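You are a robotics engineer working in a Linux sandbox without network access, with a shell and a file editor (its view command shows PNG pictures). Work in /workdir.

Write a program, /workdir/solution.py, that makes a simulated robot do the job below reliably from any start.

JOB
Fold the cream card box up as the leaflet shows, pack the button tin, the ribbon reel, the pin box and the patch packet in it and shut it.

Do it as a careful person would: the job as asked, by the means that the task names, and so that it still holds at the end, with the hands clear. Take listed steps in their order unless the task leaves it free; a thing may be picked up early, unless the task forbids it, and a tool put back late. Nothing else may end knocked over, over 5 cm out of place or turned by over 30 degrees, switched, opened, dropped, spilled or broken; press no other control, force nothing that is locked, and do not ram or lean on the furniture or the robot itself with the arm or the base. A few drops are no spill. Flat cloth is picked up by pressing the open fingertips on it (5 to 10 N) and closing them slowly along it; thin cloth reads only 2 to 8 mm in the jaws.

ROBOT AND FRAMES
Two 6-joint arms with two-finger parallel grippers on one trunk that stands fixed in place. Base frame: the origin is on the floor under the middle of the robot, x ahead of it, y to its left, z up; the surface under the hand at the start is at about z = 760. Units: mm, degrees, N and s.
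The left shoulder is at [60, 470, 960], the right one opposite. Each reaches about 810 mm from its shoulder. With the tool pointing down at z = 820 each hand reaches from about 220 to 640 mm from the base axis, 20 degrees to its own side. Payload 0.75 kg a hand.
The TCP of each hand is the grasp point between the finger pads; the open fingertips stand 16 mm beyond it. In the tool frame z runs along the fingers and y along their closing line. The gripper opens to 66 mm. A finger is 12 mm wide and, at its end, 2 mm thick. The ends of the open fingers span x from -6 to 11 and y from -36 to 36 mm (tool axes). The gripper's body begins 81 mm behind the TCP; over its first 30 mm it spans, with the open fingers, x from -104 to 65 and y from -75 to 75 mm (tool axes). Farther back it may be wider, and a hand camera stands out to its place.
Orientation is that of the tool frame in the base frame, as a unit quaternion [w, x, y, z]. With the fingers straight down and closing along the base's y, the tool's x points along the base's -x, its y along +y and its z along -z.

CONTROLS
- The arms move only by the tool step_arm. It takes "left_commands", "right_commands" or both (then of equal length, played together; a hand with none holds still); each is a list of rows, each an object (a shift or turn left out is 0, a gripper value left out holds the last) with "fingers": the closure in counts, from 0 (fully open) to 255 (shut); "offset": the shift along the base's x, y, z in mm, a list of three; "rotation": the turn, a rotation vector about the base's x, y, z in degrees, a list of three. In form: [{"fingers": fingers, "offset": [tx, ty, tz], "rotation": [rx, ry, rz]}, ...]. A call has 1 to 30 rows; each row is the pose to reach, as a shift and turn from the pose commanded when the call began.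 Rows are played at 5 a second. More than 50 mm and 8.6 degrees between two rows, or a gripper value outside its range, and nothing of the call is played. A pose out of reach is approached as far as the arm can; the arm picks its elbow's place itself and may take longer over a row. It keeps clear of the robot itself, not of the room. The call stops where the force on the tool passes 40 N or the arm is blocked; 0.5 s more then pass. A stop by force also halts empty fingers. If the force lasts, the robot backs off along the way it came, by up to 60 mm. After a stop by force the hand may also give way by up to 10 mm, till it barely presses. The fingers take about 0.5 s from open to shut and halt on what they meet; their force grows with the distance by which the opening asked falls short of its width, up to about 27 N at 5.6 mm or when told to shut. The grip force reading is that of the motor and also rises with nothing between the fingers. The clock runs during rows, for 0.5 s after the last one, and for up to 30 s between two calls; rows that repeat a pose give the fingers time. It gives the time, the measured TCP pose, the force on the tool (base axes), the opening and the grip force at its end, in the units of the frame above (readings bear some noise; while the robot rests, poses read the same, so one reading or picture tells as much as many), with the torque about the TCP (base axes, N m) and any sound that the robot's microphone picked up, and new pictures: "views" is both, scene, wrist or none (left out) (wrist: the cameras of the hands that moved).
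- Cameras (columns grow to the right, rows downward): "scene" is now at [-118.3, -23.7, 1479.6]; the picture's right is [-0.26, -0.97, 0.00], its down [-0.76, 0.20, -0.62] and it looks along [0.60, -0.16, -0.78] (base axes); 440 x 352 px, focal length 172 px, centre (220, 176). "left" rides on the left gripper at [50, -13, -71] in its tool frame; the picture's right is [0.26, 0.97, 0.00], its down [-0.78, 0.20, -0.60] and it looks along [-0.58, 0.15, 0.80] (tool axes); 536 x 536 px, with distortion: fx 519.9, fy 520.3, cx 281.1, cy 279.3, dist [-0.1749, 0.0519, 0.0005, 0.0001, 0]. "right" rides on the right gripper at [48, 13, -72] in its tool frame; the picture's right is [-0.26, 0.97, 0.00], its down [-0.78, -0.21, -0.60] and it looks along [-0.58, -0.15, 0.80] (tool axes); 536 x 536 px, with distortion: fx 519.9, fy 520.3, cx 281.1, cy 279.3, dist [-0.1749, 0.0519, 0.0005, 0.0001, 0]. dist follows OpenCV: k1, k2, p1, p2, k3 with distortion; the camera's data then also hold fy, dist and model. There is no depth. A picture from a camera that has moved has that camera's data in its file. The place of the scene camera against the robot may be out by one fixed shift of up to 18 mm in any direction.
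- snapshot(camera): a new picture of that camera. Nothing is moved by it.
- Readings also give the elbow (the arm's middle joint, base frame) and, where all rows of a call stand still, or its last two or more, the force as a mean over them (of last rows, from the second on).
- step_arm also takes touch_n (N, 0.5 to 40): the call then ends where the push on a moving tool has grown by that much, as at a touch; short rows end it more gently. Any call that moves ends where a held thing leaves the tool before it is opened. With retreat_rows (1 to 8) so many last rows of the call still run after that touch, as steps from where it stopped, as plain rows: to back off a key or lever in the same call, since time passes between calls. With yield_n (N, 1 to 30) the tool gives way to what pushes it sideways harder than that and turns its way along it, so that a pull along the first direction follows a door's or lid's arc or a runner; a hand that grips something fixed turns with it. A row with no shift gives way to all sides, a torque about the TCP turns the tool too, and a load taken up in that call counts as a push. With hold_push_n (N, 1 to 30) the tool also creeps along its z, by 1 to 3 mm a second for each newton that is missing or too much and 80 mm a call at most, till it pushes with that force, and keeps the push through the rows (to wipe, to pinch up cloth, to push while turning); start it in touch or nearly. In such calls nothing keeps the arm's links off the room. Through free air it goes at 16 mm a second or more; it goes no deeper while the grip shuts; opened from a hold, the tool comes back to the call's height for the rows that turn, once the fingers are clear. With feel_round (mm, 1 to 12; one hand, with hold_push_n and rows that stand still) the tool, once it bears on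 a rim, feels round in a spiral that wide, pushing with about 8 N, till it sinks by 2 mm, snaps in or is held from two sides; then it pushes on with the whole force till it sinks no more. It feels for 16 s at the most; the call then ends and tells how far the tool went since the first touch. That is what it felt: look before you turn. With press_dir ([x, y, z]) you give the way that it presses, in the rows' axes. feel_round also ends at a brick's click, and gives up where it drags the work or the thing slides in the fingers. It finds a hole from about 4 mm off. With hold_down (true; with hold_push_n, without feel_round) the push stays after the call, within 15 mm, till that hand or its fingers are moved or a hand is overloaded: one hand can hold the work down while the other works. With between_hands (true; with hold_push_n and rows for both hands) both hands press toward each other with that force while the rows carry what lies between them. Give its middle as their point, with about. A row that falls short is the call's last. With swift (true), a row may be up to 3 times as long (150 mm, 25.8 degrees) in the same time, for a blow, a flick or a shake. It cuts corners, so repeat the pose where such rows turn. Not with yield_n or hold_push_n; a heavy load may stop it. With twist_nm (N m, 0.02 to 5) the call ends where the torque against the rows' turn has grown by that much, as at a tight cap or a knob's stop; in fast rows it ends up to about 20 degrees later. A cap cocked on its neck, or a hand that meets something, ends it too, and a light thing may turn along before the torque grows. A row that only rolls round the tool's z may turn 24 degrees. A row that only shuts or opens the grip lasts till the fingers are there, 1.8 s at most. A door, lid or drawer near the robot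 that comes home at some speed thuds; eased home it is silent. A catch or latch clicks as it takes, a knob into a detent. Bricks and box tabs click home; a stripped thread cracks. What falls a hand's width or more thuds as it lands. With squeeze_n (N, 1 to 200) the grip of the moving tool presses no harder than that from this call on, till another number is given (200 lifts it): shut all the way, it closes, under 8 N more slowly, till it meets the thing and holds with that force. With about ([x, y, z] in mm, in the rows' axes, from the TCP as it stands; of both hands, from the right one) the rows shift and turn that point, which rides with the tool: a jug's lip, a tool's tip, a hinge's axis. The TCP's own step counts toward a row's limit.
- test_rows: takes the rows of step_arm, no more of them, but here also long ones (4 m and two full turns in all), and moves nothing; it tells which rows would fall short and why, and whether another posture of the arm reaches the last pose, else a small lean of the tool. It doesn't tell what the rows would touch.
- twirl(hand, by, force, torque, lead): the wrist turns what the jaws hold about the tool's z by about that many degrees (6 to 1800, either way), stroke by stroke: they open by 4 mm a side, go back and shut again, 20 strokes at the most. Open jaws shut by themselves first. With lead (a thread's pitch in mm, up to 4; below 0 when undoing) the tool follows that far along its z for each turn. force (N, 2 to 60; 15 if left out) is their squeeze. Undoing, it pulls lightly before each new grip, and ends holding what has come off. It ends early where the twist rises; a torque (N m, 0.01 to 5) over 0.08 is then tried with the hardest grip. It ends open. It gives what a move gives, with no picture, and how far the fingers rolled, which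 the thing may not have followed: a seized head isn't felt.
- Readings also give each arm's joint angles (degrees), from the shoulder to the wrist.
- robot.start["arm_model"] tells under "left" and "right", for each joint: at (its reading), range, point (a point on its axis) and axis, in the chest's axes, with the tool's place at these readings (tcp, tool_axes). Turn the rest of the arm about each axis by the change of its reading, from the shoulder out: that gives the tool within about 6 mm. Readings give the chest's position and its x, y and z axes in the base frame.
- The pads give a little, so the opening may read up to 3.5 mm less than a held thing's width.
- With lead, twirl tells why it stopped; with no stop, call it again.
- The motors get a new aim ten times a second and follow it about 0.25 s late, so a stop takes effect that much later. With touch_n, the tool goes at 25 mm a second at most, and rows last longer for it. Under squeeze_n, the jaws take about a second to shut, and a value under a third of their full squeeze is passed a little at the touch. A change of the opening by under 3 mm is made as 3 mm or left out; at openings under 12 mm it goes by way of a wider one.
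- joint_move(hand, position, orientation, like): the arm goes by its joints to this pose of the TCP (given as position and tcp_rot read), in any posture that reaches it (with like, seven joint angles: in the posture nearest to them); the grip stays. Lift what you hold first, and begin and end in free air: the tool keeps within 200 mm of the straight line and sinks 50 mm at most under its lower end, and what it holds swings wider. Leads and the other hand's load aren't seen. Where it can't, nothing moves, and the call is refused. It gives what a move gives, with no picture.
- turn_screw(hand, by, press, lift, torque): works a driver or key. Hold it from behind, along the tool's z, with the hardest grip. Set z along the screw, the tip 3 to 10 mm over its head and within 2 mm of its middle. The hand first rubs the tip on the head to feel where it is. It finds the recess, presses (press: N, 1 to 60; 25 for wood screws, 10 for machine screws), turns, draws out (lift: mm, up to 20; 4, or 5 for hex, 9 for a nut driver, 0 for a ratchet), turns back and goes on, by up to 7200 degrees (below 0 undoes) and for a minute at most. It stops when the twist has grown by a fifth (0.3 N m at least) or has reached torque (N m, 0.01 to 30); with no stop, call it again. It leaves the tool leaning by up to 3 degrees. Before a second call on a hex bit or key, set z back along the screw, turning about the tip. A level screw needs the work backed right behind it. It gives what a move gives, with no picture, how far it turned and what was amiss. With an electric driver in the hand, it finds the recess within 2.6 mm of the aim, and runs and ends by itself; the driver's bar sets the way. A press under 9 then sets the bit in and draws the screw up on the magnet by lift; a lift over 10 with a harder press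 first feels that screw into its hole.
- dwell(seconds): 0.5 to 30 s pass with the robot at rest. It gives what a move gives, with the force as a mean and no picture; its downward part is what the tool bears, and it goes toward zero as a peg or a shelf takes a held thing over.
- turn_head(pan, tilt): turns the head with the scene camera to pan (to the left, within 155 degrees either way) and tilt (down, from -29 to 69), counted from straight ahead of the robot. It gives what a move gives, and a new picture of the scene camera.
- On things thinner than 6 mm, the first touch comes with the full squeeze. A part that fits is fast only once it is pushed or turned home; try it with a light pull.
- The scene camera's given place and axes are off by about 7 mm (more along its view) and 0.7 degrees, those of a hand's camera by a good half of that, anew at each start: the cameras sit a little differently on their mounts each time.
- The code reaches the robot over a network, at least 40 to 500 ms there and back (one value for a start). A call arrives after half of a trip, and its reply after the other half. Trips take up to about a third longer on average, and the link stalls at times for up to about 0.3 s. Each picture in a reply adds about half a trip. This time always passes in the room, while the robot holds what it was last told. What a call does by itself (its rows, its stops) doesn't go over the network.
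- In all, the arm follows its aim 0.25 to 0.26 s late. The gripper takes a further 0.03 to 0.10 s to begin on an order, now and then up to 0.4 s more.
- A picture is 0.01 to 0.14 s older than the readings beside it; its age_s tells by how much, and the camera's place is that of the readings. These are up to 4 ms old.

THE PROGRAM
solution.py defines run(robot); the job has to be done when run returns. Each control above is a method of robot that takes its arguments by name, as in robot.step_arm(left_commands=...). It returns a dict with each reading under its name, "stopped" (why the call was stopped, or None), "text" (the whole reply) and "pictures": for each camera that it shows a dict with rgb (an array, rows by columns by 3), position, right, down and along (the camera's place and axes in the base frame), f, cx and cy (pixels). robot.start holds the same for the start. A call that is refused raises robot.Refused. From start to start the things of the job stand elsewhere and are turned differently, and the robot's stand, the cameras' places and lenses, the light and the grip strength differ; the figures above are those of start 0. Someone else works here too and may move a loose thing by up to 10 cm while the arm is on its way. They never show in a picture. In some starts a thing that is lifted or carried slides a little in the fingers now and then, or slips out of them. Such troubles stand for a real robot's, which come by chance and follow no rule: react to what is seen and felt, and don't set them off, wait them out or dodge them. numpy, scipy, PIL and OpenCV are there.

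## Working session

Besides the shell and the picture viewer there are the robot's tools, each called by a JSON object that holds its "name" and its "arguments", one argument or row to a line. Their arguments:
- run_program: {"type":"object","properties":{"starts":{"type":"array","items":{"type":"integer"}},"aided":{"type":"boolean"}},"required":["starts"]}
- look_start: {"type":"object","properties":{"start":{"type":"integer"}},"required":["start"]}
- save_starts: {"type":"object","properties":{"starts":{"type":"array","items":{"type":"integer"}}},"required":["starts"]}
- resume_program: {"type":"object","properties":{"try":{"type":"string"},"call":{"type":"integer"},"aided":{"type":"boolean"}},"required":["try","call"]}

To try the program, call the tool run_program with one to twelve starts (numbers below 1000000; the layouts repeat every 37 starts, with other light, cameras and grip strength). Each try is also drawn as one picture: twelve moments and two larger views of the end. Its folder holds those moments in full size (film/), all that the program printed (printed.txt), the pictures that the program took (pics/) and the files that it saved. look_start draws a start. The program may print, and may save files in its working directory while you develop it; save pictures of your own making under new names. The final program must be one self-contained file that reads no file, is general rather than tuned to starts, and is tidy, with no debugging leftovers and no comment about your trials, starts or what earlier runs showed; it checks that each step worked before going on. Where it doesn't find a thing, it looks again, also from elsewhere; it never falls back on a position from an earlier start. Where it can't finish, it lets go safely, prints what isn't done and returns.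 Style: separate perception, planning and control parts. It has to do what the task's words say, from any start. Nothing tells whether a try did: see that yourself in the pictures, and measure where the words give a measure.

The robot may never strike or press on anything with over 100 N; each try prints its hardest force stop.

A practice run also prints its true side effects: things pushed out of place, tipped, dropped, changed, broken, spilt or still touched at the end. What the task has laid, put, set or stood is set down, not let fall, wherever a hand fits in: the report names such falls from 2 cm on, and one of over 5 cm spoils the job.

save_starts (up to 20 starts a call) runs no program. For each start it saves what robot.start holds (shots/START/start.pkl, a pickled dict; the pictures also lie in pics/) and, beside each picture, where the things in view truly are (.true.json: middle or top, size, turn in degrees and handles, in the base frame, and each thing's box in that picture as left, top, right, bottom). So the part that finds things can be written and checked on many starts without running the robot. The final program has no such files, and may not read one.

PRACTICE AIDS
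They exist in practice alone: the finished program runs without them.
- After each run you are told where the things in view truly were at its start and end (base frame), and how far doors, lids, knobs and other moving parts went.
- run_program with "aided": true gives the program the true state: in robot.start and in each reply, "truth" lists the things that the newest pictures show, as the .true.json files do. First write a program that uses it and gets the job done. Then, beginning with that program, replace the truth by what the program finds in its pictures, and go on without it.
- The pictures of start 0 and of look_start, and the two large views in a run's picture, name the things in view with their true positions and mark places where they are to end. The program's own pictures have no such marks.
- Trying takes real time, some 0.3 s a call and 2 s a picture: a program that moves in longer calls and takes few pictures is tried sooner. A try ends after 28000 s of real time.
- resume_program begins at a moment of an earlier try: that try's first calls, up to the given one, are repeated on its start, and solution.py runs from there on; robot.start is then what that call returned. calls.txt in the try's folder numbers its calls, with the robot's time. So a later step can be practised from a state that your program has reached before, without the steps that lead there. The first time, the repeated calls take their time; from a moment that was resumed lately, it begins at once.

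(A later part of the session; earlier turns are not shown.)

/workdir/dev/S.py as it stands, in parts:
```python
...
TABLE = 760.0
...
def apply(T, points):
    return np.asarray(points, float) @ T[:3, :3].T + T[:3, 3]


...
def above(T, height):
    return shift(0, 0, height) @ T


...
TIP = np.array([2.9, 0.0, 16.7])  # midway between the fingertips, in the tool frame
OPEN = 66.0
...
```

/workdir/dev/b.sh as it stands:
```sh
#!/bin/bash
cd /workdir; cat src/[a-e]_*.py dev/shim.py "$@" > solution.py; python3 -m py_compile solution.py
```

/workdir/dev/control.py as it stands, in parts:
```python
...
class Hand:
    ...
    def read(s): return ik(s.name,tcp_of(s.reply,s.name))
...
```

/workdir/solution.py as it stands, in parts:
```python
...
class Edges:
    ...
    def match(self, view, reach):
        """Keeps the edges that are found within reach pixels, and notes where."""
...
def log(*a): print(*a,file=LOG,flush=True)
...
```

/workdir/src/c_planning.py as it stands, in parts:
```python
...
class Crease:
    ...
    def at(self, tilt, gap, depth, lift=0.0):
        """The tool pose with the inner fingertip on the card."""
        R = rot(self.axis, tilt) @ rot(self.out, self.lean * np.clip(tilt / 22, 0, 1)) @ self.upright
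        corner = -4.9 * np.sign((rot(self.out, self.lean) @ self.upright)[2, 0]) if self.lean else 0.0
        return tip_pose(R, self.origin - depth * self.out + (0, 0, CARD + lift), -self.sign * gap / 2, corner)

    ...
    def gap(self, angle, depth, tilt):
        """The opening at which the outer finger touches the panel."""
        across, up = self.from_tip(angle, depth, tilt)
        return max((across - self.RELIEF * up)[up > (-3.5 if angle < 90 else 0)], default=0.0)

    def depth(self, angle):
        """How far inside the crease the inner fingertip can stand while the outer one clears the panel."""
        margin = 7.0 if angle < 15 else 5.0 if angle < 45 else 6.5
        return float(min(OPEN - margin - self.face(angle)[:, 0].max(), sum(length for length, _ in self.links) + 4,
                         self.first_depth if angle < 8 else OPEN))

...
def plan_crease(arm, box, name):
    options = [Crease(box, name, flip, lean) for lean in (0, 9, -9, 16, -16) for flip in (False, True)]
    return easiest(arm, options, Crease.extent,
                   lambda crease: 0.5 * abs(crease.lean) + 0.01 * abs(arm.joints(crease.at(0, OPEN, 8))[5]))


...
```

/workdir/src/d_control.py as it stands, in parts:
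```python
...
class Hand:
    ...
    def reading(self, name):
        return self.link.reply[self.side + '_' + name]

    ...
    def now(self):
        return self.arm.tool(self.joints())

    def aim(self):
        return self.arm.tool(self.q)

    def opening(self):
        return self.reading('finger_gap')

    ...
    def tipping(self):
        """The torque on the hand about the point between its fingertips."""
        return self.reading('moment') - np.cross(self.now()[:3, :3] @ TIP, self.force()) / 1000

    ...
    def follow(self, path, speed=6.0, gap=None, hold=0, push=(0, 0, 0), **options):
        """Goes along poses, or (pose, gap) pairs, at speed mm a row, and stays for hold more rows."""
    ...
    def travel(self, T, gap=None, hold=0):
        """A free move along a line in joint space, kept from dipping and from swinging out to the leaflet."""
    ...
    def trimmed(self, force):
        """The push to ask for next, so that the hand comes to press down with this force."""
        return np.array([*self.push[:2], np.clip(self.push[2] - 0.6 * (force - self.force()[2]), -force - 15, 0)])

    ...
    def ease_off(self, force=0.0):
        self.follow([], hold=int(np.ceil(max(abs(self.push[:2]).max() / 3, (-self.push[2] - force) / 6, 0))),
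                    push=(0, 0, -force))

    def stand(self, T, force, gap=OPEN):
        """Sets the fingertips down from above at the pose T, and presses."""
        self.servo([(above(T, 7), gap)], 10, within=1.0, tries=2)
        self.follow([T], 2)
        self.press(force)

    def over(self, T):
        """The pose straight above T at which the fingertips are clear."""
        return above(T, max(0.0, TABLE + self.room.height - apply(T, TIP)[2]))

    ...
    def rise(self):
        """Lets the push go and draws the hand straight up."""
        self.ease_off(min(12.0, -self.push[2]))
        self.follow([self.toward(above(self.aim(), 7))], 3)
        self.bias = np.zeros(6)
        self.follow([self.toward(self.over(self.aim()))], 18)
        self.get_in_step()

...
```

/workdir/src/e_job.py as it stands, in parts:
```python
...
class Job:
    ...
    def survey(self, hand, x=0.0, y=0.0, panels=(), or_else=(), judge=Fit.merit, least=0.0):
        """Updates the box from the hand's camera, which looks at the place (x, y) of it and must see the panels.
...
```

```bash
cd /workdir; cat > dev/fs.py <<'E'
import glob,re,sys,collections
S=collections.defaultdict(list)
for f in sorted(glob.glob('/workdir/runs/%s_*/log.txt'%sys.argv[1])):
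    L=open(f).read().split('\n')
    for i,l in enumerate(L):
        m=re.match(r'  bend (\d+)->(\d+) d(\d+) lean (\S+) ?(.*)',l)
        if m and int(m.group(1))<8:
            for n in L[i+1:i+4]:
                k=re.findall(r'(s[+-]|w[+-]|inner|flap|front)=(-?\d+)\(',n)
                if k:
                    want={'8':'s','4':'i','5':'i','6':'f','3':'i','15':'w','16':'flw'}.get(m.group(3),'swif')
                    k=[x for x in k if x[0][0] in want] or k
                    S[k[-1][0]].append((f.split('/')[-2][9:],int(k[-1][1]),m.group(5))); break
for k,v in S.items():
    print(k,'%d/%d'%(sum(x[1]>=15 for x in v),len(v)),' '.join('%s:%d%s'%(x[0],x[1],x[2] if len(sys.argv)>2 else '') for x in v))
E
python3 dev/fs.py 097; python3 dev/fs.py 100; grep -n "trim" runs/097_start4/solution.py | grep -v trimmed; cat runs/098_start*/log.txt | sed -n '8,60p' | cut -c1-170
```

```text
s- 12/19 10:0 10:0 10:1 10:2 10:0 10:0 10:16 13:22 14:21 16:22 20:24 20:78 22:22 23:21 25:11 30:22 31:21 4:22 5:21
s+ 9/10 13:21 14:23 16:24 22:24 23:24 25:13 30:23 31:22 4:23 5:24
inner 11/23 13:18 14:18 16:17 20:18 22:18 23:18 25:0 25:0 25:0 25:0 25:0 25:0 25:18 30:18 31:19 4:18 5:0 5:0 5:0 5:0 5:0 5:0 5:18
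flap 8/14 13:27 14:24 16:0 16:6 16:6 20:27 22:27 23:26 30:0 30:0 30:0 30:28 31:21 4:18
w+ 9/14 13:26 14:21 16:25 20:5 20:29 22:32 23:0 23:0 23:2 23:27 30:31 31:30 4:4 4:27
w- 9/19 13:0 13:0 13:33 14:0 14:0 14:0 14:0 14:1 14:1 14:26 16:26 20:29 22:29 23:28 30:29 31:0 31:0 31:29 4:31
s- 1/7 10:0 10:8 14:8 27:0 27:4 27:24 28:8
s+ 2/6 10:5 10:22 14:0 14:11 27:8 28:20
inner 4/6 10:22 14:20 27:1 27:21 28:1 28:20
flap 1/6 10:10 14:2 14:24 27:1 27:9 28:8
w+ 3/9 10:0 10:2 10:15 14:0 14:0 14:2 14:22 27:7 28:20
w- 2/10 10:25 14:0 14:0 14:0 14:0 14:0 27:0 27:0 27:12 28:28
1525:def bend(hand, crease, start, goal, trim):
1528:    At a flat panel the outer fingertip begins on the table; trim tilts the hand so that it begins a little higher.
1531:    tilt, force = trim - 2.8 if start < 12 else 0.0, 23 if depth < 16 else 19
1855:        for trim in (0, 1.1, -1.1, 0, 2, -2, 0, 1.1)[:strokes]:
1863:            reached = bend(self.right, plan_crease(self.right.arm, self.box, name), start, goal, trim)
 t245 r v19 [401 -156 -12] [6 -5 -1] 0.98/128 
t0 -3.6 sq 13 m-0.74 catch 64.4/10 a0.8 > 64.3 > 64.1 | 56.9/11 a12.9 | 56.9/11 a13.0 | 56.9/11 a13.0 | 57.2/12 a2.8 B [-6.5 3.3 0.6]
t0 -2.0 sq 9 m-0.73 catch 56.9/9 a1.3 > 56.9 > 56.9 | 56.3/7 a13.8 | 56.3/7 a13.9 | 56.3/7 a13.9 | 56.9/8 a3.3 B [-6.7 4.2 0.6]
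t0 -2.0 sq 13 m-0.76 catch 58.9/7 a1.0 > 58.9 > 58.9 | 58.1/11 a13.9 | 58.1/11 a14.1 | 58.1/10 a14.1 | 58.7/12 a3.6 B [-5.5 3.5 0.6]
 t331 r v20 [402 -157 -12] [6 -5 -1] 0.96/119 
t0 -2.8 sq 9 m0.81 catch 53.6/9 a0.9 > 53.6 > 53.6 | 53.3/7 a13.5 | 53.1/7 a13.6 | 53.1/7 a13.6 | 53.5/8 a3.8 B [-6.8 4.3 0.7]
t0 -2.8 sq 13 m0.92 catch 60.1/6 a0.9 > 54.2 > 54.2 | 53.6/12 a12.7 | 53.6/12 a13.0 | 53.6/12 a13.0 | 53.8/12 a3.1 B [-7.0 5.2 0.7]
t0 -2.8 sq 17 m0.80 catch 60.7/6 a1.0 > 54.4 > 54.4 | 53.8/14 a13.1 | 53.6/14 a13.3 | 53.6/15 a13.3 | 54.0/15 a3.6 B [-6.3 6.4 0.7]
END 409.5 s-=1
 t57 cal right [0.0 0.3 -0.1 -0.3 1.6 1.0 -0.0 0.2 0.2 -1.7 -1.7 7.7] [-5.7 -1.5 -0.4]
CK find_work 66.0 
 t70 r v11 [341 -204 5] [-6 -0 -0] 0.98/131 
t0 -2.8 sq 9 m-0.45 catch 57.7/8 a0.1 > 57.7 > 57.7 | 57.0/6 a13.5 | 57.0/7 a13.7 | 57.0/7 a13.7 | 57.0/7 a1.8 B [-3.7 -2.7 0.5]
t0 -2.8 sq 13 m-0.06 catch 51.1/6 a1.3 > 51.1 > 51.1 | 50.5/12 a13.8 | 50.5/11 a14.0 | 49.0/13 a12.0 | 48.0/12 a2.0 B [-7.8 -4.4 -0.5]
t0 -2.8 sq 17 m0.03 catch 47.1/5 a-0.0 > 44.0 > 44.0 | 18.6/2 a-0.0 | 0.0/26 a-0.0 | 0.0/26 a-0.0 | 0.0/26 a-0.0 B [11.4 -2.9 -0.5]
t0 -3.6 sq 9 m0.56 catch 59.5/7 a-0.0 > 59.2 > 58.9 | 58.3/8 a13.9 | 58.3/8 a14.5 | 58.3/8 a14.4 | 47.7/7 a-0.0 B [6.3 -3.5 -0.5]
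 t190 r v12 [343 -206 4] [-5 1 -0] 1.00/112 
t0 -3.6 sq 13 m0.76 catch 50.2/4 a0.0 > 49.3 > 49.3 | 48.0/12 a11.2 | 48.0/12 a11.5 | 48.0/12 a11.5 | 47.7/12 a1.2 B [-9.4 -3.4 -0.5]
t0 -2.0 sq 9 m-0.94 catch 43.1/6 a-0.0 > 42.8 > 42.8 | 23.2/1 a-0.0 | 0.3/2 a-0.0 | 0.3/2 a-0.0 | 0.3/3 a-0.0 B [15.9 1.0 -1.5]
t0 -2.0 sq 13 m0.59 catch 47.4/3 a-0.0 > 42.2 > 41.9 | 10.8/0 a-0.0 | 0.0/9 a-0.0 | 0.0/9 a-0.0 | 0.0/9 a-0.0 B [12.8 0.2 -2.5]
 t284 r v13 [352 -204 1] [-4 1 0] 0.99/109 
t0 -2.8 sq 9 m0.55 catch 56.7/9 a0.0 > 56.7 > 56.7 | 56.1/7 a13.6 | 56.1/7 a13.8 | 56.1/7 a13.8 | 56.1/7 a2.0 B [-3.0 -3.1 -0.2]
t0 -2.8 sq 13 m-0.16 catch 54.6/6 a1.3 > 50.5 > 50.2 | 48.4/11 a12.3 | 48.4/11 a12.5 | 48.4/11 a12.4 | 48.0/13 a2.6 B [-7.0 -4.0 -0.2]
t0 -2.8 sq 17 m0.04 catch 49.6/6 a-0.0 > 45.6 > 45.3 | 12.7/3 a0.0 | 0.0/23 a-0.0 | 0.0/23 a-0.0 | 0.0/22 a-0.0 B [13.1 -0.4 -1.2]
END 373.6 
 t62 cal right [0.0 -0.3 -0.2 0.2 -1.1 -0.4 -0.4 -0.2 -0.3 7.8 0.0 5.7] [5.3 -0.1 -0.5]
CK find_work 70.4 
 t76 r v11 [407 -250 -15] [6 1 -1] 0.95/113 
t0 -2.8 sq 9 m0.84 catch 55.1/8 a0.0 > 55.1 > 55.0 | 54.6/8 a13.0 | 54.5/8 a13.0 | 54.5/8 a13.0 | 54.8/9 a3.2 B [-4.9 -1.3 0.6]
t0 -2.8 sq 13 m0.61 catch 54.2/7 a1.0 > 54.0 > 54.0 | 53.5/12 a13.8 | 53.5/11 a13.8 | 53.4/11 a13.8 | 53.7/12 a4.2 B [-5.1 -0.3 0.6]
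t0 -2.8 sq 17 m0.72 catch 55.3/5 a0.8 > 53.3 > 53.3 | 52.7/15 a13.8 | 52.7/15 a13.8 | 52.7/16 a13.8 | 53.0/16 a4.1 B [-4.1 -0.0 0.6]
t0 -3.6 sq 9 m0.84 catch 51.7/7 a-0.0 > 45.3 > 45.3 | 45.2/8 a12.1 | 45.2/8 a12.2 | 45.2/8 a12.2 | 45.1/8 a2.4 B [4.1 0.0 0.6]
 t174 r v12 [415 -250 -14] [4 1 -0] 0.98/148 
t0 -3.6 sq 13 m0.85 catch 51.3/8 a0.0 > 44.1 > 44.1 | 4.2/0 a-0.0 | 0.0/11 a-0.0 | 0.0/11 a-0.0 | 0.0/11 a-0.0 B [1.0 -0.3 0.5]
t0 -2.0 sq 9 m-0.83 catch 51.9/8 a0.0 > 51.9 > 51.9 | 51.5/8 a11.9 | 51.4/9 a11.9 | 51.4/8 a11.9 | 51.7/9 a2.7 B [1.0 -0.3 0.5]
t0 -2.0 sq 13 m-0.84 catch 51.6/8 a1.1 > 51.6 > 51.6 | 51.1/12 a12.8 | 51.1/12 a12.8 | 51.0/12 a12.8 | 51.3/12 a3.7 B [0.8 0.6 0.5]
 t249 r v13 [421 -249 -14] [5 1 0] 0.98/127 
t0 -2.8 sq 9 m0.69 catch 53.1/8 a0.9 > 53.1 > 53.1 | 52.6/7 a13.5 | 52.6/8 a13.5 | 52.6/8 a13.5 | 52.9/8 a4.0 B [-2.8 -2.6 -0.4]
t0 -2.8 sq 13 m0.98 catch 48.8/0 a0.0 > 48.5 > 48.5 | 48.3/12 a11.6 | 48.3/12 a11.6 | 48.3/12 a11.6 | 48.3/12 a2.8 B [0.1 -1.9 -0.4]
t0 -2.8 sq 17 m0.87 catch 48.5/8 a0.0 > 48.5 > 48.5 | 48.3/16 a11.7 | 48.3/16 a11.8 | 48.3/16 a11.8 | 48.2/17 a2.9 B [2.1 -1.5 -0.4]
END 319.4 
 t50 cal right [-0.0 0.3 0.1 1.8 1.4 1.1 -0.3 0.3 0.2 0.8 -1.2 11.3] [-8.0 4.5 0.6]
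CK find_work 58.4 
 t63 r v11 [437 -244 1] [-8 6 1] 1.00/104 
t0 -2.8 sq 9 m0.78 catch 53.6/9 a0.1 > 53.6 > 53.6 | 53.3/8 a13.0 | 53.3/7 a13.1 | 53.3/8 a13.1 | 53.5/8 a3.9 B [8.3 -6.4 -0.6]
t0 -2.8 sq 13 m0.90 catch 52.7/6 a1.0 > 52.7 > 52.7 | 52.0/11 a13.5 | 52.0/11 a13.5 | 52.0/11 a13.5 | 52.4/13 a4.1 B [10.3 -6.4 -0.6]
t0 -2.8 sq 17 m0.62 catch 51.5/6 a0.8 > 51.5 > 51.3 | 50.0/15 a12.9 | 50.0/16 a12.9 | 49.9/15 a12.9 | 50.0/16 a4.3 B [12.3 -6.5 -0.6]
t0 -3.6 sq 9 m0.77 catch 58.9/6 a0.0 > 47.3 > 47.2 | 47.2/9 a12.1 | 47.2/8 a12.3 | 47.2/9 a12.3 | 47.2/9 a3.3 B [13.3 -5.5 -0.6]
 t181 r v12 [444 -244 1] [-6 5 1] 0.97/160 
t0 -3.6 sq 13 m0.68 catch 58.0/6 a0.0 > 51.7 > 51.7 | 51.1/11 a12.6 | 51.1/11 a12.7 | 51.1/11 a12.7 | 50.8/13 a2.7 B [10.4 -5.3 -0.5]
t0 -2.0 sq 9 m-0.79 catch 52.9/7 a1.1 > 52.9 > 52.9 | 52.6/5 a12.6 | 52.6/5 a12.6 | 52.4/10 a12.7 | 52.7/10 a3.4 B [10.4 -5.3 -0.5]
t0 -2.0 sq 13 m-0.64 catch 55.1/9 a1.0 > 55.1 > 55.1 | 54.5/12 a13.4 | 54.5/11 a13.4 | 54.4/11 a13.4 | 54.7/13 a3.9 B [10.4 -5.3 -0.5]
 t265 r v13 [447 -243 0] [-7 6 0] 0.98/154 
```

```bash
cd /workdir; f(){ awk -v a=$2 -v b=$3 '{t=substr($2,2)+0} t>=a && t<=b' runs/$1/trace.txt | sed 's/^[0-9]* //; s/ [a-z_/]*\/\([a-z_]*\) / \1 /' | cut -c1-150 | grep  "press\|level\|catch\|bend"; }; f 100_start14 905 932; echo; f 100_start14 945 975;echo; f 100_start27 100 123; echo; f 100_start28 76 100; echo; f 100_start10 140 165; cat dev/x1_098.py 2>/dev/null; sed -n '/^def extra/,$p' runs/098_start10/solution.py
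```

```text
t913 press r[-141 -231 -1][-76 -231 3] e[0 -1 0] F[2 -0 24] g65/0 B[4 3 -0] 
t914 level r[-141 -230 -0][-76 -231 3] e[0 -0 -0] F[3 -1 19] g65/0 B[4 3 -0] 
t915 level r[-142 -230 0][-76 -231 2] e[-0 -0 -1] F[1 -0 13] g66/1 B[4 3 -0] 
t917 catch_edge r[-138 -230 0][-78 -230 2] e[-1 -0 -1] F[-2 0 16] g60/0 B[4 3 -0] 
t923 catch_edge r[-136 -230 0][-78 -231 2] e[-1 -0 -1] F[-2 1 25] g58/8 B[4 3 -0] 
t925 catch_edge r[-136 -230 1][-78 -230 2] e[-1 -0 -1] F[-1 -1 16] g58/8 B[4 3 -0] w-=1
t927 bend r[-127 -230 12][-80 -230 3] e[0 -0 -1] F[0 -0 17] g48/0 B[3 3 -0] w-=0
t930 bend r[-131 -230 13][-80 -230 3] e[-3 -0 -0] F[-5 -1 14] g52/0 B[3 3 -0] 
t932 bend r[-142 -230 3][-76 -230 3] e[-0 -0 -0] F[1 -0 5] g66/0 B[5 3 -0] 

t953 press r[-142 -231 -0][-77 -231 3] e[-0 -1 0] F[0 0 28] g66/0 B[4 2 -0] 
t954 press r[-142 -231 -0][-77 -231 3] e[-1 -1 0] F[2 1 23] g65/0 B[4 2 -0] 
t955 level r[-142 -231 -0][-77 -231 3] e[-1 -1 -0] F[2 -0 11] g65/0 B[4 2 -0] 
t956 level r[-143 -231 -0][-77 -231 2] e[-1 -1 -1] F[-1 0 14] g66/0 B[4 2 -0] 
t958 catch_edge r[-139 -231 1][-78 -231 3] e[-2 -1 -0] F[-1 -1 11] g61/0 B[4 2 -0] 
t965 catch_edge r[-136 -231 0][-79 -231 2] e[-2 -1 -1] F[-2 -2 21] g57/7 B[3 2 -0] 
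t966 catch_edge r[-136 -231 1][-79 -231 2] e[-2 -1 -1] F[-2 -1 18] g57/7 B[3 2 -0] 
t968 bend r[-129 -231 12][-80 -231 3] e[-0 -1 -1] F[-0 0 16] g50/0 B[3 2 -0] 
t971 bend r[-122 -231 23][-81 -231 3] e[-1 -1 -2] F[-2 1 18] g46/0 B[3 1 -0] 
t974 bend r[-126 -231 27][-81 -231 3] e[-4 -1 0] F[-6 0 14] g51/0 B[3 1 -0] 

t109 press r[-88 -0 3][-153 -0 -1] e[1 -0 -1] F[1 1 21] g66/0 B[-1 -6 -0] 
t110 level r[-89 -1 2][-153 -0 -1] e[0 -1 -1] F[3 4 14] g65/0 B[-1 -6 -0] 
t111 level r[-89 -1 2][-155 -1 -1] e[-0 -1 -1] F[1 2 15] g66/0 B[-1 -6 -0] 
t112 catch_edge r[-89 -1 2][-151 -2 -1] e[-2 -2 -1] F[-1 -1 18] g62/0 B[-2 -6 -0] 
t114 catch_edge r[-90 -2 2][-148 -2 -0] e[-1 -2 -1] F[0 2 15] g58/8 B[-2 -6 -0] 
t115 catch_edge r[-90 -2 2][-148 -2 0] e[-1 -2 -1] F[1 0 16] g58/8 B[-2 -6 -0] 
t117 bend r[-90 -1 2][-146 -2 14] e[-1 -2 -1] F[-2 -2 21] g58/9 B[-2 -6 -0] s-=17
t119 bend r[-91 -2 3][-132 -1 26] e[1 -1 -3] F[-0 1 18] g47/0 B[-3 -6 -0] s-=4
t122 bend r[-92 -2 2][-137 -1 29] e[-2 -1 -1] F[-3 -2 10] g52/0 B[-3 -6 -0] 

t82 press r[-90 -1 2][-155 -1 -2] e[-2 -1 -1] F[-0 0 15] g66/0 B[-3 -1 0] 
t83 press r[-90 -1 2][-155 -1 -2] e[-2 -1 -1] F[1 0 20] g66/0 B[-3 -1 0] 
t85 level r[-91 -2 1][-156 -1 -2] e[-2 -1 -2] F[3 1 16] g65/0 B[-3 -1 0] 
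t86 level r[-91 -2 1][-156 -2 -1] e[-2 -2 -2] F[-1 1 15] g66/0 B[-3 -1 0] 
t88 catch_edge r[-91 -2 1][-154 -2 -1] e[-4 -2 -2] F[-2 -0 15] g63/0 B[-3 -1 0] 
t89 catch_edge r[-91 -2 1][-148 -2 -1] e[-2 -2 -2] F[1 1 16] g57/7 B[-4 -1 0] 
t91 catch_edge r[-91 -2 1][-148 -2 -0] e[-2 -2 -2] F[-1 0 19] g57/8 B[-4 -1 0] s-=1
t93 bend r[-92 -2 2][-146 -2 15] e[-3 -2 -1] F[-2 -1 18] g56/11 B[-4 -1 0] s-=18
t95 bend r[-92 -2 2][-131 -1 25] e[0 -2 -4] F[-1 1 17] g45/0 B[-4 -1 0] s-=8
t98 bend r[-92 -2 2][-135 -1 28] e[-3 -1 -1] F[-5 -2 9] g50/0 B[-4 -2 0] 

t144 press r[-89 -0 3][-154 -0 -1] e[-0 -0 0] F[-1 -1 19] g66/0 B[-7 5 1] 
t146 press r[-89 -0 3][-154 -0 -1] e[-0 -0 0] F[-1 -1 24] g66/0 B[-7 5 1] 
t147 catch_edge r[-89 -0 3][-153 -0 -1] e[-2 -0 -0] F[-4 -3 22] g65/6 B[-7 5 1] 
t149 catch_edge r[-89 -0 3][-153 -0 -1] e[-3 -0 -0] F[-4 -3 23] g65/6 B[-8 5 1] 
t151 catch_edge r[-89 -0 3][-153 -1 -0] e[-3 -1 -0] F[-3 -1 19] g64/9 B[-8 5 1] 
t153 catch_edge r[-89 -0 3][-147 -1 1] e[-0 -1 0] F[-2 -2 22] g58/9 B[-8 5 1] 
t154 catch_edge r[-89 -0 3][-147 -1 2] e[-0 -1 0] F[-2 -1 19] g58/9 B[-8 5 1] 
t157 bend r[-90 -1 4][-140 -1 15] e[2 -1 -0] F[0 -1 19] g51/0 B[-8 5 1] 
t160 bend r[-91 -1 4][-131 -1 27] e[2 -1 -2] F[-0 -0 20] g46/0 B[-9 5 1] 
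t163 bend r[-91 -0 4][-135 0 31] e[-2 -0 1] F[-4 -4 13] g52/0 B[-9 5 1] 
def extra(job):
    h=job.right; name='side+' if job.box.pose[0,3]<380 else 'side-'
    job.survey(h,50 if '+' in name else -50,20)
    c=plan_crease(h.arm,job.box,name); d=8.
    def st(): return '%.1f/%.0f a%.1f'%(h.opening(),h.reading('grasp_force'),ANG[name])
    def mom(): return (np.array(h.reading('moment'))-np.cross(h.now()[:3,:3]@TIP,h.force())/1000)@c.axis
    h.travel(h.over(c.at(0,OPEN,d)),OPEN)
    for rep,(t0,sq) in enumerate([(-2.8,9),(-2.8,13),(-2.8,17),(-3.6,9),(-3.6,13),(-2.0,9),(-2.0,13),(-2.8,9),(-2.8,13),(-2.8,17)]):
        h.stand(c.at(t0,OPEN,d),23); m=mom()
        catch_edge(h,c,0,d,t0); out='t0 %.1f sq %d m%.2f catch %s'%(t0,sq,m,st())
        g=c.gap(0,d,t0)
        for t in (t0+.7,t0+1.4):
            h.follow([c.at(t,g,d)],6,gap=0,hold=2,push=h.push,squeeze_n=9); out+=' > %.1f'%h.opening()
        g=h.opening()+1
        h.follow([c.at(t,g,d) for t in (1.5,5,9)],6,gap=0,push=h.trimmed(23),squeeze_n=sq); out+=' | '+st()
        for k in range(2):
            h.follow([],hold=3,push=h.push); out+=' | '+st()
        h.follow([c.at(t,g,d) for t in (5,0)],6,gap=0,push=h.push); out+=' | '+st()
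        h.follow([],gap=g+4,hold=2,push=h.push)
        h.ease_off(8); h.follow([above(h.aim(),10)],3); h.follow([above(c.at(0,OPEN,d),14)],6,gap=OPEN); h.bias=np.zeros(6)
        log(out,'B',vec(place_of(inv(job.box.pose)@TRUE['box'])))
        if rep in (3,6): h.rise(); job.survey(h,50 if '+' in name else -50,20); c=plan_crease(h.arm,job.box,name); h.travel(h.over(c.at(0,OPEN,d)),OPEN)
    h.rise()
```

```bash
cd /workdir/dev; cat > x1.py <<'E'
def setup(job): OPT['before']='fold_sides'
def extra(job):
  h=job.right
  for name,look in (('wing+',(40,-230)),('flap',(0,-270))):
    def st(): return '%.1f/%.0f a%.1f'%(h.opening(),h.reading('grasp_force'),ANG[name])
    def mom(): return h.tipping()@c.axis
    def zz(): C=h.now(); g=h.opening(); return '%.1f'%(apply(C,TIP+(0,c.sign*g/2,0))[2]-TABLE)
    log('==',name)
    for rep,var in enumerate('ABCDDCBA' if name=='flap' else 'BADCCDAB'):
        if rep%4==0:
            h.rise(); job.survey(h,*look); c=plan_crease(h.arm,job.box,name); d=c.depth(0); h.travel(h.over(c.at(0,OPEN,d)),OPEN)
        t=-2.8 if var=='C' else -3.1; F=23 if var=='A' else 27
        h.stand(c.at(t,OPEN,d),F); out='%s a%.1f m%.2f z%s'%(var,ANG[name],mom(),zz())
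        if var!='C':
            while t<-1.3 and mom()>(0 if var!='D' else 0.1):
                t+=0.55 if var!='D' else 0.3; h.follow([c.at(t,OPEN,d)],hold=1,push=h.push); out+=' %.2f'%mom()
        g=c.gap(0,d,t); out+=' t%.1f'%t
        h.follow([(c.at(t,g+2,d),g+2)],1.5,push=h.push,squeeze_n=9)
        h.follow([c.at(t,g,d)],5,gap=g-13,hold=4,push=h.push); out+=' catch %s m%.2f z%s'%(st(),mom(),zz())
        if var=='D':
            for k in range(4):
                if mom()>-0.2: break
                t-=0.3; h.follow([c.at(t,g,d)],hold=1,push=h.push); out+=' v%.2f'%mom()
            out+=' %.1f z%s'%(h.opening(),zz())
        sq=11 if var=='A' else 15
        for r in np.arange(t+.7,-.6,.7): h.follow([c.at(r,g,d)],hold=2,push=h.push,squeeze_n=9 if var=='A' or r<t+1 and var=='C' else sq)
        out+=' > '+st()
        g=h.opening()+1
        h.follow([c.at(t,g-1,d) for t in (1.5,3.6,7.2,10)],6,gap=g-11,push=h.trimmed(F),squeeze_n=sq); out+=' | '+st()+' z'+zz()
        h.follow([c.at(t,h.opening(),d) for t in (5,-1)],6,push=h.push)
        h.follow([],gap=h.opening()+4,hold=2,push=h.push)
        h.ease_off(8); h.follow([above(h.aim(),10)],3); h.follow([above(c.at(0,OPEN,d),14)],6,gap=OPEN); h.bias=np.zeros(6)
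        log(out)
  h.rise()
E
cd ..; dev/b.sh dev/x1.py
```

```text
(no output)
```

{"name": "run_program", "arguments": {
  "starts": [14,27,10],
  "aided": true
}}

```text
start 14: the program ran to its end; ended at 550 s after 340 calls; force stops 0; side effects: none; picture: runs/101_start14/film.png
truly, at the start (base frame, mm): cream card box middle [347.0, -204.0, 761.0], turned -175.0 degrees; button tin middle [426.0, 180.0, 774.0], turned -87.0 degrees; cream card box inside top [347.0, -206.0, 763.0], turned -175.0 degrees; ribbon reel middle [344.0, 89.0, 774.0], turned -87.0 degrees; pin box middle [430.0, 94.0, 773.0], turned -87.0 degrees; patch packet middle [340.0, 175.0, 774.0], turned -87.0 degrees; wooden tray middle [385.0, 135.0, 766.0], turned -87.0 degrees; cream card box inner wall middle [333.0, -30.0, 761.0], turned to 0.0 degrees (shut 90.0, open 0.0); cream card box wall top middle [335.0, -58.0, 761.0], turned to -0.0 degrees (shut 90.0, open 0.0); cream card box front wall middle [337.0, -87.0, 761.0], turned to -0.0 degrees (shut 90.0, open 0.0); cream card box left front ear middle [459.0, -77.0, 761.0], turned to -0.0 degrees (shut 90.0, open 0.0); cream card box right front ear middle [215.0, -97.0, 761.0], turned to 0.0 degrees (shut 90.0, open 0.0); cream card box right side middle [225.0, -214.0, 761.0], turned to 0.0 degrees (shut 90.0, open 0.0); cream card box left side middle [468.0, -194.0, 761.0], turned to 0.0 degrees (shut 90.0, open 0.0); cream card box back wall middle [356.0, -321.0, 761.0], turned to -0.0 degrees (shut 90.0, open 0.0); cream card box right back ear middle [234.0, -330.0, 761.0], turned to 0.0 degrees (shut 90.0, open 0.0)
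truly, at the end (base frame, mm): cream card box middle [303.0, -169.0, 762.0], turned 176.0 degrees; button tin middle [426.0, 180.0, 774.0], turned -87.0 degrees; cream card box inside top [303.0, -170.0, 763.0], turned 176.0 degrees; ribbon reel middle [344.0, 89.0, 774.0], turned -87.0 degrees; pin box middle [430.0, 94.0, 773.0], turned -87.0 degrees; patch packet middle [340.0, 175.0, 774.0], turned -87.0 degrees; cream card box lid flap middle [277.0, -504.0, 765.0], turned to 8.4 degrees (shut 90.0, open 0.0); cream card box lid middle [285.0, -397.0, 761.0], turned to 0.0 degrees (shut 90.0, open 0.0); cream card box left lid wing middle [397.0, -409.0, 763.0], turned to 4.2 degrees (shut 90.0, open 0.0); cream card box back wall middle [294.0, -286.0, 762.0], turned to -0.0 degrees (shut 90.0, open 0.0); cream card box left back ear middle [416.0, -294.0, 762.0], turned to 0.0 degrees (shut 90.0, open 0.0); wrist strap middle [526.0, -680.0, 762.0]; blue shorts middle [319.0, 491.0, 791.0], its own corners (two of the hem, then the upper outer ends) [[270.0, 507.0, 761.0], [312.0, 391.0, 761.0], [353.0, 440.0, 761.0], [350.0, 485.0, 761.0]], the middle of its top edge [412.0, 521.0, 765.0], 26% lying open; wooden tray middle [385.0, 135.0, 766.0], turned -87.0 degrees; charging cable plug middle [575.0, -698.0, 763.0], turned -54.0 degrees; red t-shirt middle [536.0, 500.0, 792.0], its own corners (two of the hem, then the upper outer ends) [[457.0, 496.0, 761.0], [529.0, 504.0, 761.0], [585.0, 402.0, 761.0], [481.0, 577.0, 761.0]], the middle of its top edge [620.0, 478.0, 765.0], 20% lying open
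truly, parts that move: cream card box inner wall turns from 90 (shut) to 0 (open) degrees: 0 at the start, 0 to 0 on the way, 0 at the end; cream card box wall top turns from 90 (shut) to 0 (open) degrees: -0 at the start, -0 to -0 on the way, -0 at the end; cream card box front wall turns from 90 (shut) to 0 (open) degrees: -0 at the start, -0 to -0 on the way, -0 at the end; cream card box left front ear turns from 90 (shut) to 0 (open) degrees: -0 at the start, -0 to -0 on the way, -0 at the end; cream card box right front ear turns from 90 (shut) to 0 (open) degrees: 0 at the start, 0 to 0 on the way, 0 at the end; cream card box right side turns from 90 (shut) to 0 (open) degrees: 0 at the start, 0 to 0 on the way, -0 at the end; cream card box left side turns from 90 (shut) to 0 (open) degrees: 0 at the start, 0 to 0.1 on the way, 0.1 at the end; cream card box back wall turns from 90 (shut) to 0 (open) degrees: -0 at the start, -0.1 to -0 on the way, -0 at the end

start 27: the program ran to its end; ended at 524 s after 336 calls; force stops 0; side effects: none; picture: runs/101_start27/film.png
truly, at the start (base frame, mm): cream card box middle [405.0, -202.0, 761.0], turned 178.0 degrees; button tin middle [392.0, 184.0, 774.0], turned -83.0 degrees; cream card box inside top [405.0, -204.0, 763.0], turned 178.0 degrees; ribbon reel middle [317.0, 88.0, 774.0], turned -83.0 degrees; pin box middle [402.0, 98.0, 773.0], turned -83.0 degrees; patch packet middle [306.0, 173.0, 774.0], turned -83.0 degrees; wooden tray middle [354.0, 136.0, 766.0], turned -83.0 degrees; cream card box right front ear middle [288.0, -80.0, 761.0], turned to -0.0 degrees (shut 90.0, open 0.0); cream card box right side middle [283.0, -197.0, 761.0], turned to 0.0 degrees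 (shut 90.0, open 0.0); cream card box inner wall middle [412.0, -27.0, 761.0], turned to 0.0 degrees (shut 90.0, open 0.0); cream card box front wall middle [410.0, -85.0, 761.0], turned to -0.0 degrees (shut 90.0, open 0.0); cream card box wall top middle [411.0, -56.0, 761.0], turned to 0.0 degrees (shut 90.0, open 0.0); cream card box right back ear middle [279.0, -314.0, 761.0], turned to 0.0 degrees (shut 90.0, open 0.0); cream card box left front ear middle [531.0, -89.0, 761.0], turned to -0.0 degrees (shut 90.0, open 0.0); cream card box back wall middle [401.0, -319.0, 761.0], turned to -0.0 degrees (shut 90.0, open 0.0); cream card box left side middle [527.0, -207.0, 761.0], turned to -0.0 degrees (shut 90.0, open 0.0)
truly, at the end (base frame, mm): cream card box middle [373.0, -183.0, 762.0], turned 175.0 degrees; button tin middle [392.0, 184.0, 774.0], turned -83.0 degrees; cream card box inside top [373.0, -184.0, 763.0], turned 175.0 degrees; ribbon reel middle [317.0, 88.0, 774.0], turned -83.0 degrees; pin box middle [402.0, 98.0, 773.0], turned -83.0 degrees; patch packet middle [306.0, 173.0, 774.0], turned -83.0 degrees; cream card box lid flap middle [342.0, -518.0, 766.0], turned to 12.5 degrees (shut 90.0, open 0.0); cream card box lid middle [352.0, -411.0, 761.0], turned to 0.0 degrees (shut 90.0, open 0.0); cream card box left lid wing middle [463.0, -425.0, 763.0], turned to 4.5 degrees (shut 90.0, open 0.0); cream card box right lid wing middle [240.0, -404.0, 762.0], turned to 0.1 degrees (shut 90.0, open 0.0); cream card box back wall middle [362.0, -300.0, 762.0], turned to -0.0 degrees (shut 90.0, open 0.0); wrist strap middle [526.0, -680.0, 762.0]; cream card box left back ear middle [484.0, -310.0, 762.0], turned to 0.0 degrees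 (shut 90.0, open 0.0); cream card box right back ear middle [241.0, -288.0, 762.0], turned to 0.0 degrees (shut 90.0, open 0.0); blue shorts middle [319.0, 491.0, 791.0], its own corners (two of the hem, then the upper outer ends) [[270.0, 507.0, 761.0], [312.0, 391.0, 761.0], [353.0, 440.0, 761.0], [350.0, 485.0, 761.0]], the middle of its top edge [412.0, 521.0, 765.0], 26% lying open; charging cable plug middle [575.0, -698.0, 763.0], turned -54.0 degrees
truly, parts that move: cream card box right front ear turns from 90 (shut) to 0 (open) degrees: -0 at the start, -0 to -0 on the way, -0 at the end; cream card box right side turns from 90 (shut) to 0 (open) degrees: 0 at the start, 0 to 0 on the way, 0 at the end; cream card box inner wall turns from 90 (shut) to 0 (open) degrees: 0 at the start, 0 to 0 on the way, 0 at the end; cream card box front wall turns from 90 (shut) to 0 (open) degrees: -0 at the start, -0 to -0 on the way, -0 at the end; cream card box wall top turns from 90 (shut) to 0 (open) degrees: 0 at the start, 0 to 0 on the way, 0 at the end; cream card box right back ear turns from 90 (shut) to 0 (open) degrees: 0 at the start, 0 to 0 on the way, 0 at the end; cream card box left front ear turns from 90 (shut) to 0 (open) degrees: -0 at the start, -0 to -0 on the way, -0 at the end; cream card box back wall turns from 90 (shut) to 0 (open) degrees: -0 at the start, -0.1 to -0 on the way, -0 at the end

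start 10: the program ran to its end; ended at 639 s after 356 calls; force stops 1, the hardest at 44 N; side effects: none; picture: runs/101_start10/film.png
truly, at the start (base frame, mm): cream card box middle [394.0, -154.0, 761.0], turned 169.0 degrees; button tin middle [445.0, 169.0, 774.0], turned -175.0 degrees; cream card box inside top [394.0, -155.0, 763.0], turned 169.0 degrees; ribbon reel middle [353.0, 248.0, 774.0], turned -175.0 degrees; pin box middle [359.0, 163.0, 773.0], turned -175.0 degrees; patch packet middle [438.0, 255.0, 774.0], turned -175.0 degrees; wooden tray middle [399.0, 209.0, 766.0], turned -175.0 degrees; cream card box right front ear middle [297.0, -15.0, 761.0], turned to -0.0 degrees (shut 90.0, open 0.0); cream card box front wall middle [416.0, -38.0, 761.0], turned to -0.0 degrees (shut 90.0, open 0.0); cream card box right side middle [274.0, -131.0, 761.0], turned to 0.0 degrees (shut 90.0, open 0.0); cream card box wall top middle [422.0, -10.0, 761.0], turned to -0.0 degrees (shut 90.0, open 0.0); cream card box inner wall middle [427.0, 18.0, 761.0], turned to -0.0 degrees (shut 90.0, open 0.0); cream card box left front ear middle [536.0, -61.0, 761.0], turned to -0.0 degrees (shut 90.0, open 0.0); cream card box right back ear middle [253.0, -245.0, 761.0], turned to 0.0 degrees (shut 90.0, open 0.0); cream card box back wall middle [372.0, -269.0, 761.0], turned to -0.0 degrees (shut 90.0, open 0.0); cream card box left side middle [514.0, -177.0, 761.0], turned to 0.0 degrees (shut 90.0, open 0.0)
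truly, at the end (base frame, mm): cream card box middle [388.0, -123.0, 762.0], turned 166.0 degrees; button tin middle [445.0, 169.0, 774.0], turned -175.0 degrees; cream card box inside top [387.0, -124.0, 763.0], turned 166.0 degrees; ribbon reel middle [353.0, 248.0, 774.0], turned -175.0 degrees; pin box middle [359.0, 163.0, 773.0], turned -175.0 degrees; patch packet middle [438.0, 255.0, 774.0], turned -175.0 degrees; cream card box lid flap middle [307.0, -450.0, 763.0], turned to 5.3 degrees (shut 90.0, open 0.0); cream card box lid middle [333.0, -345.0, 762.0], turned to -0.0 degrees (shut 90.0, open 0.0); cream card box left lid wing middle [441.0, -375.0, 765.0], turned to 9.5 degrees (shut 90.0, open 0.0); cream card box right lid wing middle [223.0, -322.0, 762.0], turned to 0.0 degrees (shut 90.0, open 0.0); cream card box back wall middle [360.0, -237.0, 762.0], turned to 0.0 degrees (shut 90.0, open 0.0); cream card box left back ear middle [478.0, -265.0, 762.0], turned to 0.0 degrees (shut 90.0, open 0.0); cream card box right back ear middle [241.0, -207.0, 762.0], turned to 0.0 degrees (shut 90.0, open 0.0); wooden tray middle [399.0, 209.0, 766.0], turned -175.0 degrees; wrist strap middle [576.0, -630.0, 762.0]; blue shorts middle [369.0, 541.0, 791.0], its own corners (two of the hem, then the upper outer ends) [[320.0, 557.0, 761.0], [362.0, 441.0, 761.0], [403.0, 490.0, 761.0], [400.0, 535.0, 761.0]], the middle of its top edge [462.0, 571.0, 765.0], 26% lying open
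truly, parts that move: cream card box right front ear turns from 90 (shut) to 0 (open) degrees: -0 at the start, -0 to -0 on the way, -0 at the end; cream card box front wall turns from 90 (shut) to 0 (open) degrees: -0 at the start, -0 to -0 on the way, -0 at the end; cream card box right side turns from 90 (shut) to 0 (open) degrees: 0 at the start, 0 to 0 on the way, 0 at the end; cream card box wall top turns from 90 (shut) to 0 (open) degrees: -0 at the start, -0 to -0 on the way, -0 at the end; cream card box inner wall turns from 90 (shut) to 0 (open) degrees: -0 at the start, -0 to -0 on the way, -0 at the end; cream card box left front ear turns from 90 (shut) to 0 (open) degrees: -0 at the start, -0 to -0 on the way, -0 at the end; cream card box right back ear turns from 90 (shut) to 0 (open) degrees: 0 at the start, 0 to 0 on the way, 0 at the end; cream card box back wall turns from 90 (shut) to 0 (open) degrees: -0 at the start, -0.1 to -0 on the way, 0 at the end
```

```bash
cd /workdir; for d in runs/101_*; do echo $d; grep "^[A-D=] \|^==\|FAIL\|STOP" $d/log.txt; done
```

```text
runs/101_start10
== wing+
B a0.0 m0.83 z0.4 0.90 -1.08 t-2.0 catch 59.9/6 a0.1 m-1.02 z1.0 > 59.8/13 a0.6 | 49.9/1 a0.1 z12.1
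A a-0.0 m0.60 z0.5 -0.55 t-2.5 catch 57.4/10 a0.2 m-0.47 z0.7 > 57.4/9 a2.3 | 49.9/0 a0.1 z12.7
D a0.0 m0.46 z0.6 -0.83 t-2.8 catch 58.3/7 a0.4 m-0.60 z1.1 v-0.27 v0.24 58.5 z0.7 > 57.1/12 a3.1 | 56.2/13 a17.2 z14.0
C a1.7 m0.79 z0.6 t-2.8 catch 52.0/5 a1.7 m-0.76 z0.6 > 51.7/12 a4.3 | 50.8/13 a17.4 z12.9
C a4.3 m0.70 z0.5 t-2.8 catch 59.6/6 a4.3 m-0.55 z0.8 > 59.2/12 a6.9 | 58.1/13 a21.7 z14.2
D a6.6 m0.79 z0.5 0.82 0.74 -0.06 t-2.2 catch 55.6/7 a6.5 m-0.92 z0.8 v-0.48 v0.31 55.4 z0.7 > 54.7/16 a8.8 | 53.6/13 a23.1 z13.2
A a8.3 m0.88 z0.5 0.65 -0.84 t-2.0 catch 51.7/9 a8.3 m-0.64 z1.2 > 51.7/8 a8.9 | 50.6/10 a23.7 z12.9
B a9.2 m0.79 z0.6 -0.83 t-2.5 catch 48.2/8 a9.2 m-0.56 z0.5 > 47.9/7 a10.7 | 46.8/14 a24.1 z11.9
== flap
A a0.1 m0.69 z0.7 0.54 -0.63 t-2.0 catch 58.1/9 a0.1 m-0.38 z1.7 > 58.1/9 a0.6 | 57.2/9 a16.2 z13.4
B a0.8 m0.90 z0.8 0.33 -0.88 t-2.0 catch 57.4/9 a0.9 m-0.55 z1.6 > 57.4/13 a1.5 | 56.5/14 a17.3 z13.6
C a2.5 m1.07 z0.7 t-2.8 catch 59.9/6 a2.5 m0.04 z0.8 > 49.3/10 a4.3 | 48.8/14 a17.2 z12.0
D a3.1 m1.14 z0.5 0.76 0.44 0.41 -0.80 t-1.9 catch 46.8/2 a3.2 m-0.38 z1.8 v-0.45 v-0.43 v-0.47 v-0.38 47.0 z0.9 > 46.8/2 a3.2 | 41.2/13 a14.4 z10.6
D a3.4 m0.94 z0.5 0.60 0.71 -0.69 t-2.2 catch 57.1/9 a3.3 m-0.55 z1.2 v-0.57 v0.28 55.1 z0.8 > 52.6/15 a5.6 | 51.8/13 a19.3 z12.8
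  STOP row 7 (right hand):  at 44 N  t554 stand:1513 press:1500
C a6.0 m0.89 z0.8 t-2.8 catch 59.9/6 a6.0 m0.52 z0.7 > 49.0/9 a7.5 | 48.1/15 a20.6 z12.1
B a6.7 m0.87 z0.7 -0.10 t-2.5 catch 45.9/2 a6.7 m-0.43 z1.5 > 45.7/3 a6.7 | 44.5/15 a19.4 z11.7
A a4.3 m0.90 z0.6 0.43 -0.57 t-2.0 catch 45.7/1 a4.3 m-0.32 z1.8 > 45.9/2 a4.3 | 41.0/9 a15.7 z11.0
runs/101_start14
== wing+
B a0.0 m0.89 z-1.7 0.79 -1.00 t-2.0 catch 61.1/9 a0.9 m-0.97 z-1.0 > 61.1/14 a1.6 | 60.1/14 a17.4 z12.0
A a1.7 m-0.51 z-1.5 t-3.1 catch 57.0/7 a2.0 m-0.82 z-1.3 > 57.0/7 a4.3 | 56.1/9 a19.7 z11.9
D a3.1 m0.08 z-1.8 t-3.1 catch 54.2/6 a3.1 m-0.36 z-1.6 v0.13 53.9 z-1.5 > 46.5/1 a3.1 | 44.0/15 a15.3 z9.9
C a0.1 m-0.60 z-1.6 t-2.8 catch 55.2/8 a0.0 m-0.35 z-2.0 > 46.2/3 a0.1 | 35.6/0 a0.1 z7.8
C a3.2 m0.90 z-1.8 t-2.8 catch 59.5/6 a3.2 m-0.25 z-1.7 > 56.7/13 a5.6 | 55.8/14 a20.3 z11.6
D a5.5 m0.95 z-1.8 0.68 0.68 -1.06 t-2.2 catch 47.4/2 a5.5 m-0.83 z-1.7 v-0.67 v0.04 46.5 z-1.6 > 47.1/1 a5.5 | 43.4/15 a17.5 z9.4
A a1.6 m0.00 z-1.6 -0.61 t-2.5 catch 47.7/2 a0.0 m-0.80 z-1.7 > 47.1/0 a0.0 | 37.2/0 a0.0 z7.8
B a0.5 m0.31 z-1.5 -0.85 t-2.5 catch 46.8/3 a0.0 m-0.65 z-1.7 > 46.5/2 a0.0 | 36.3/0 a0.0 z7.8
== flap
A a0.1 m0.68 z-1.1 0.40 -0.80 t-2.0 catch 60.5/7 a0.7 m-0.71 z-0.1 > 60.5/6 a1.3 | 59.2/10 a17.3 z12.0
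B a1.8 m0.81 z-1.2 -0.63 t-2.5 catch 57.0/9 a1.9 m-0.94 z-0.8 > 57.0/13 a3.8 | 56.1/14 a18.8 z11.8
C a4.2 m0.83 z-1.2 t-2.8 catch 51.5/8 a4.2 m-0.61 z-0.5 > 51.5/13 a6.7 | 50.8/15 a19.6 z10.8
D a6.0 m0.92 z-1.1 0.89 0.48 0.47 -0.83 t-1.9 catch 49.9/8 a6.1 m-0.73 z-0.4 v-0.56 v-0.18 49.6 z-0.9 > 49.3/10 a6.9 | 48.4/15 a20.2 z10.0
D a7.2 m0.82 z-1.0 0.65 0.07 t-2.5 catch 58.9/9 a7.1 m-0.57 z-0.6 v0.03 55.2 z-0.7 > 52.4/13 a9.8 | 51.5/14 a23.1 z10.7
C a8.2 m0.84 z-1.0 t-2.8 catch 51.5/9 a8.1 m-0.63 z-0.7 > 51.5/12 a10.9 | 50.5/13 a24.0 z10.7
B a9.1 m0.87 z-1.0 0.46 -0.54 t-2.0 catch 46.2/3 a9.1 m-0.55 z-0.4 > 46.2/4 a9.5 | 40.3/11 a21.2 z9.2
A a9.0 m0.68 z-0.8 0.22 -0.69 t-2.0 catch 47.7/2 a9.0 m-0.75 z0.0 > 47.7/2 a9.0 | 40.9/10 a19.2 z9.1
runs/101_start27
== wing+
B a0.0 m-0.55 z-1.1 t-3.1 catch 55.2/8 a0.1 m-0.87 z-1.2 > 55.0/13 a2.8 | 54.0/13 a16.9 z12.2
A a1.4 m-0.19 z-1.1 t-3.1 catch 55.4/6 a1.4 m-0.06 z-1.3 > 52.1/8 a4.3 | 50.9/11 a17.4 z11.4
D a2.1 m-0.77 z-1.2 t-3.1 catch 49.0/8 a2.1 m-0.20 z-1.4 v0.07 48.2 z-1.2 > 47.5/2 a2.1 | 42.0/11 a12.9 z9.3
C a0.3 m-1.01 z-0.6 t-2.8 catch 47.5/3 a0.2 m-0.74 z-1.5 > 47.3/3 a0.2 | 36.7/0 a0.2 z8.4
C a2.1 m-0.55 z-1.1 t-2.8 catch 59.0/8 a2.3 m-0.94 z-0.5 > 58.8/13 a5.2 | 57.8/14 a19.8 z12.6
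D a3.9 m0.94 z-1.6 0.17 -0.93 t-2.5 catch 50.9/8 a3.9 m-0.78 z-1.2 v-0.52 v0.17 50.4 z-1.2 > 50.4/9 a5.4 | 49.4/13 a20.7 z11.1
A a7.0 m-0.31 z-1.1 t-3.1 catch 52.6/7 a7.0 m-0.21 z-1.3 > 47.0/1 a7.0 | 43.7/10 a19.6 z10.2
B a3.2 m-0.38 z-1.1 t-3.1 catch 55.0/7 a1.5 m-0.08 z-1.2 > 47.0/3 a0.2 | 36.5/0 a0.2 z7.9
== flap
A a0.1 m0.70 z-0.7 0.52 -0.43 t-2.0 catch 61.7/8 a0.2 m-0.72 z-0.4 > 61.7/8 a1.0 | 60.7/10 a17.4 z12.2
B a1.4 m0.81 z-0.8 0.53 -0.90 t-2.0 catch 59.8/9 a1.6 m-0.70 z0.1 > 59.8/14 a2.1 | 58.8/13 a18.4 z12.1
C a3.0 m0.93 z-0.6 t-2.8 catch 55.7/6 a3.0 m0.15 z-0.6 > 49.9/9 a5.5 | 49.2/12 a18.6 z11.0
D a5.4 m0.97 z-0.8 0.78 0.59 -0.76 t-2.2 catch 51.6/9 a5.6 m-0.59 z0.1 v-0.40 v-0.45 v-0.07 49.9 z-0.5 > 49.9/9 a7.2 | 49.2/12 a20.3 z10.7
D a7.0 m0.74 z-0.7 0.47 0.39 -0.80 t-2.2 catch 62.6/8 a7.4 m-0.79 z-0.3 v-0.57 v0.11 61.0 z-0.6 > 60.2/12 a9.6 | 59.0/14 a25.0 z12.5
C a9.1 m1.00 z-0.8 t-2.8 catch 59.8/8 a9.1 m-0.90 z-0.7 > 59.5/13 a11.8 | 58.1/12 a27.2 z12.3
B a10.8 m0.89 z-0.8 0.55 -0.87 t-2.0 catch 59.0/9 a10.8 m-0.91 z-0.2 > 58.8/13 a11.8 | 57.4/12 a28.0 z12.3
A a11.8 m0.75 z-0.7 0.67 -0.81 t-2.0 catch 57.1/9 a12.1 m-0.62 z0.1 > 57.1/9 a13.1 | 52.8/11 a28.0 z11.5
```

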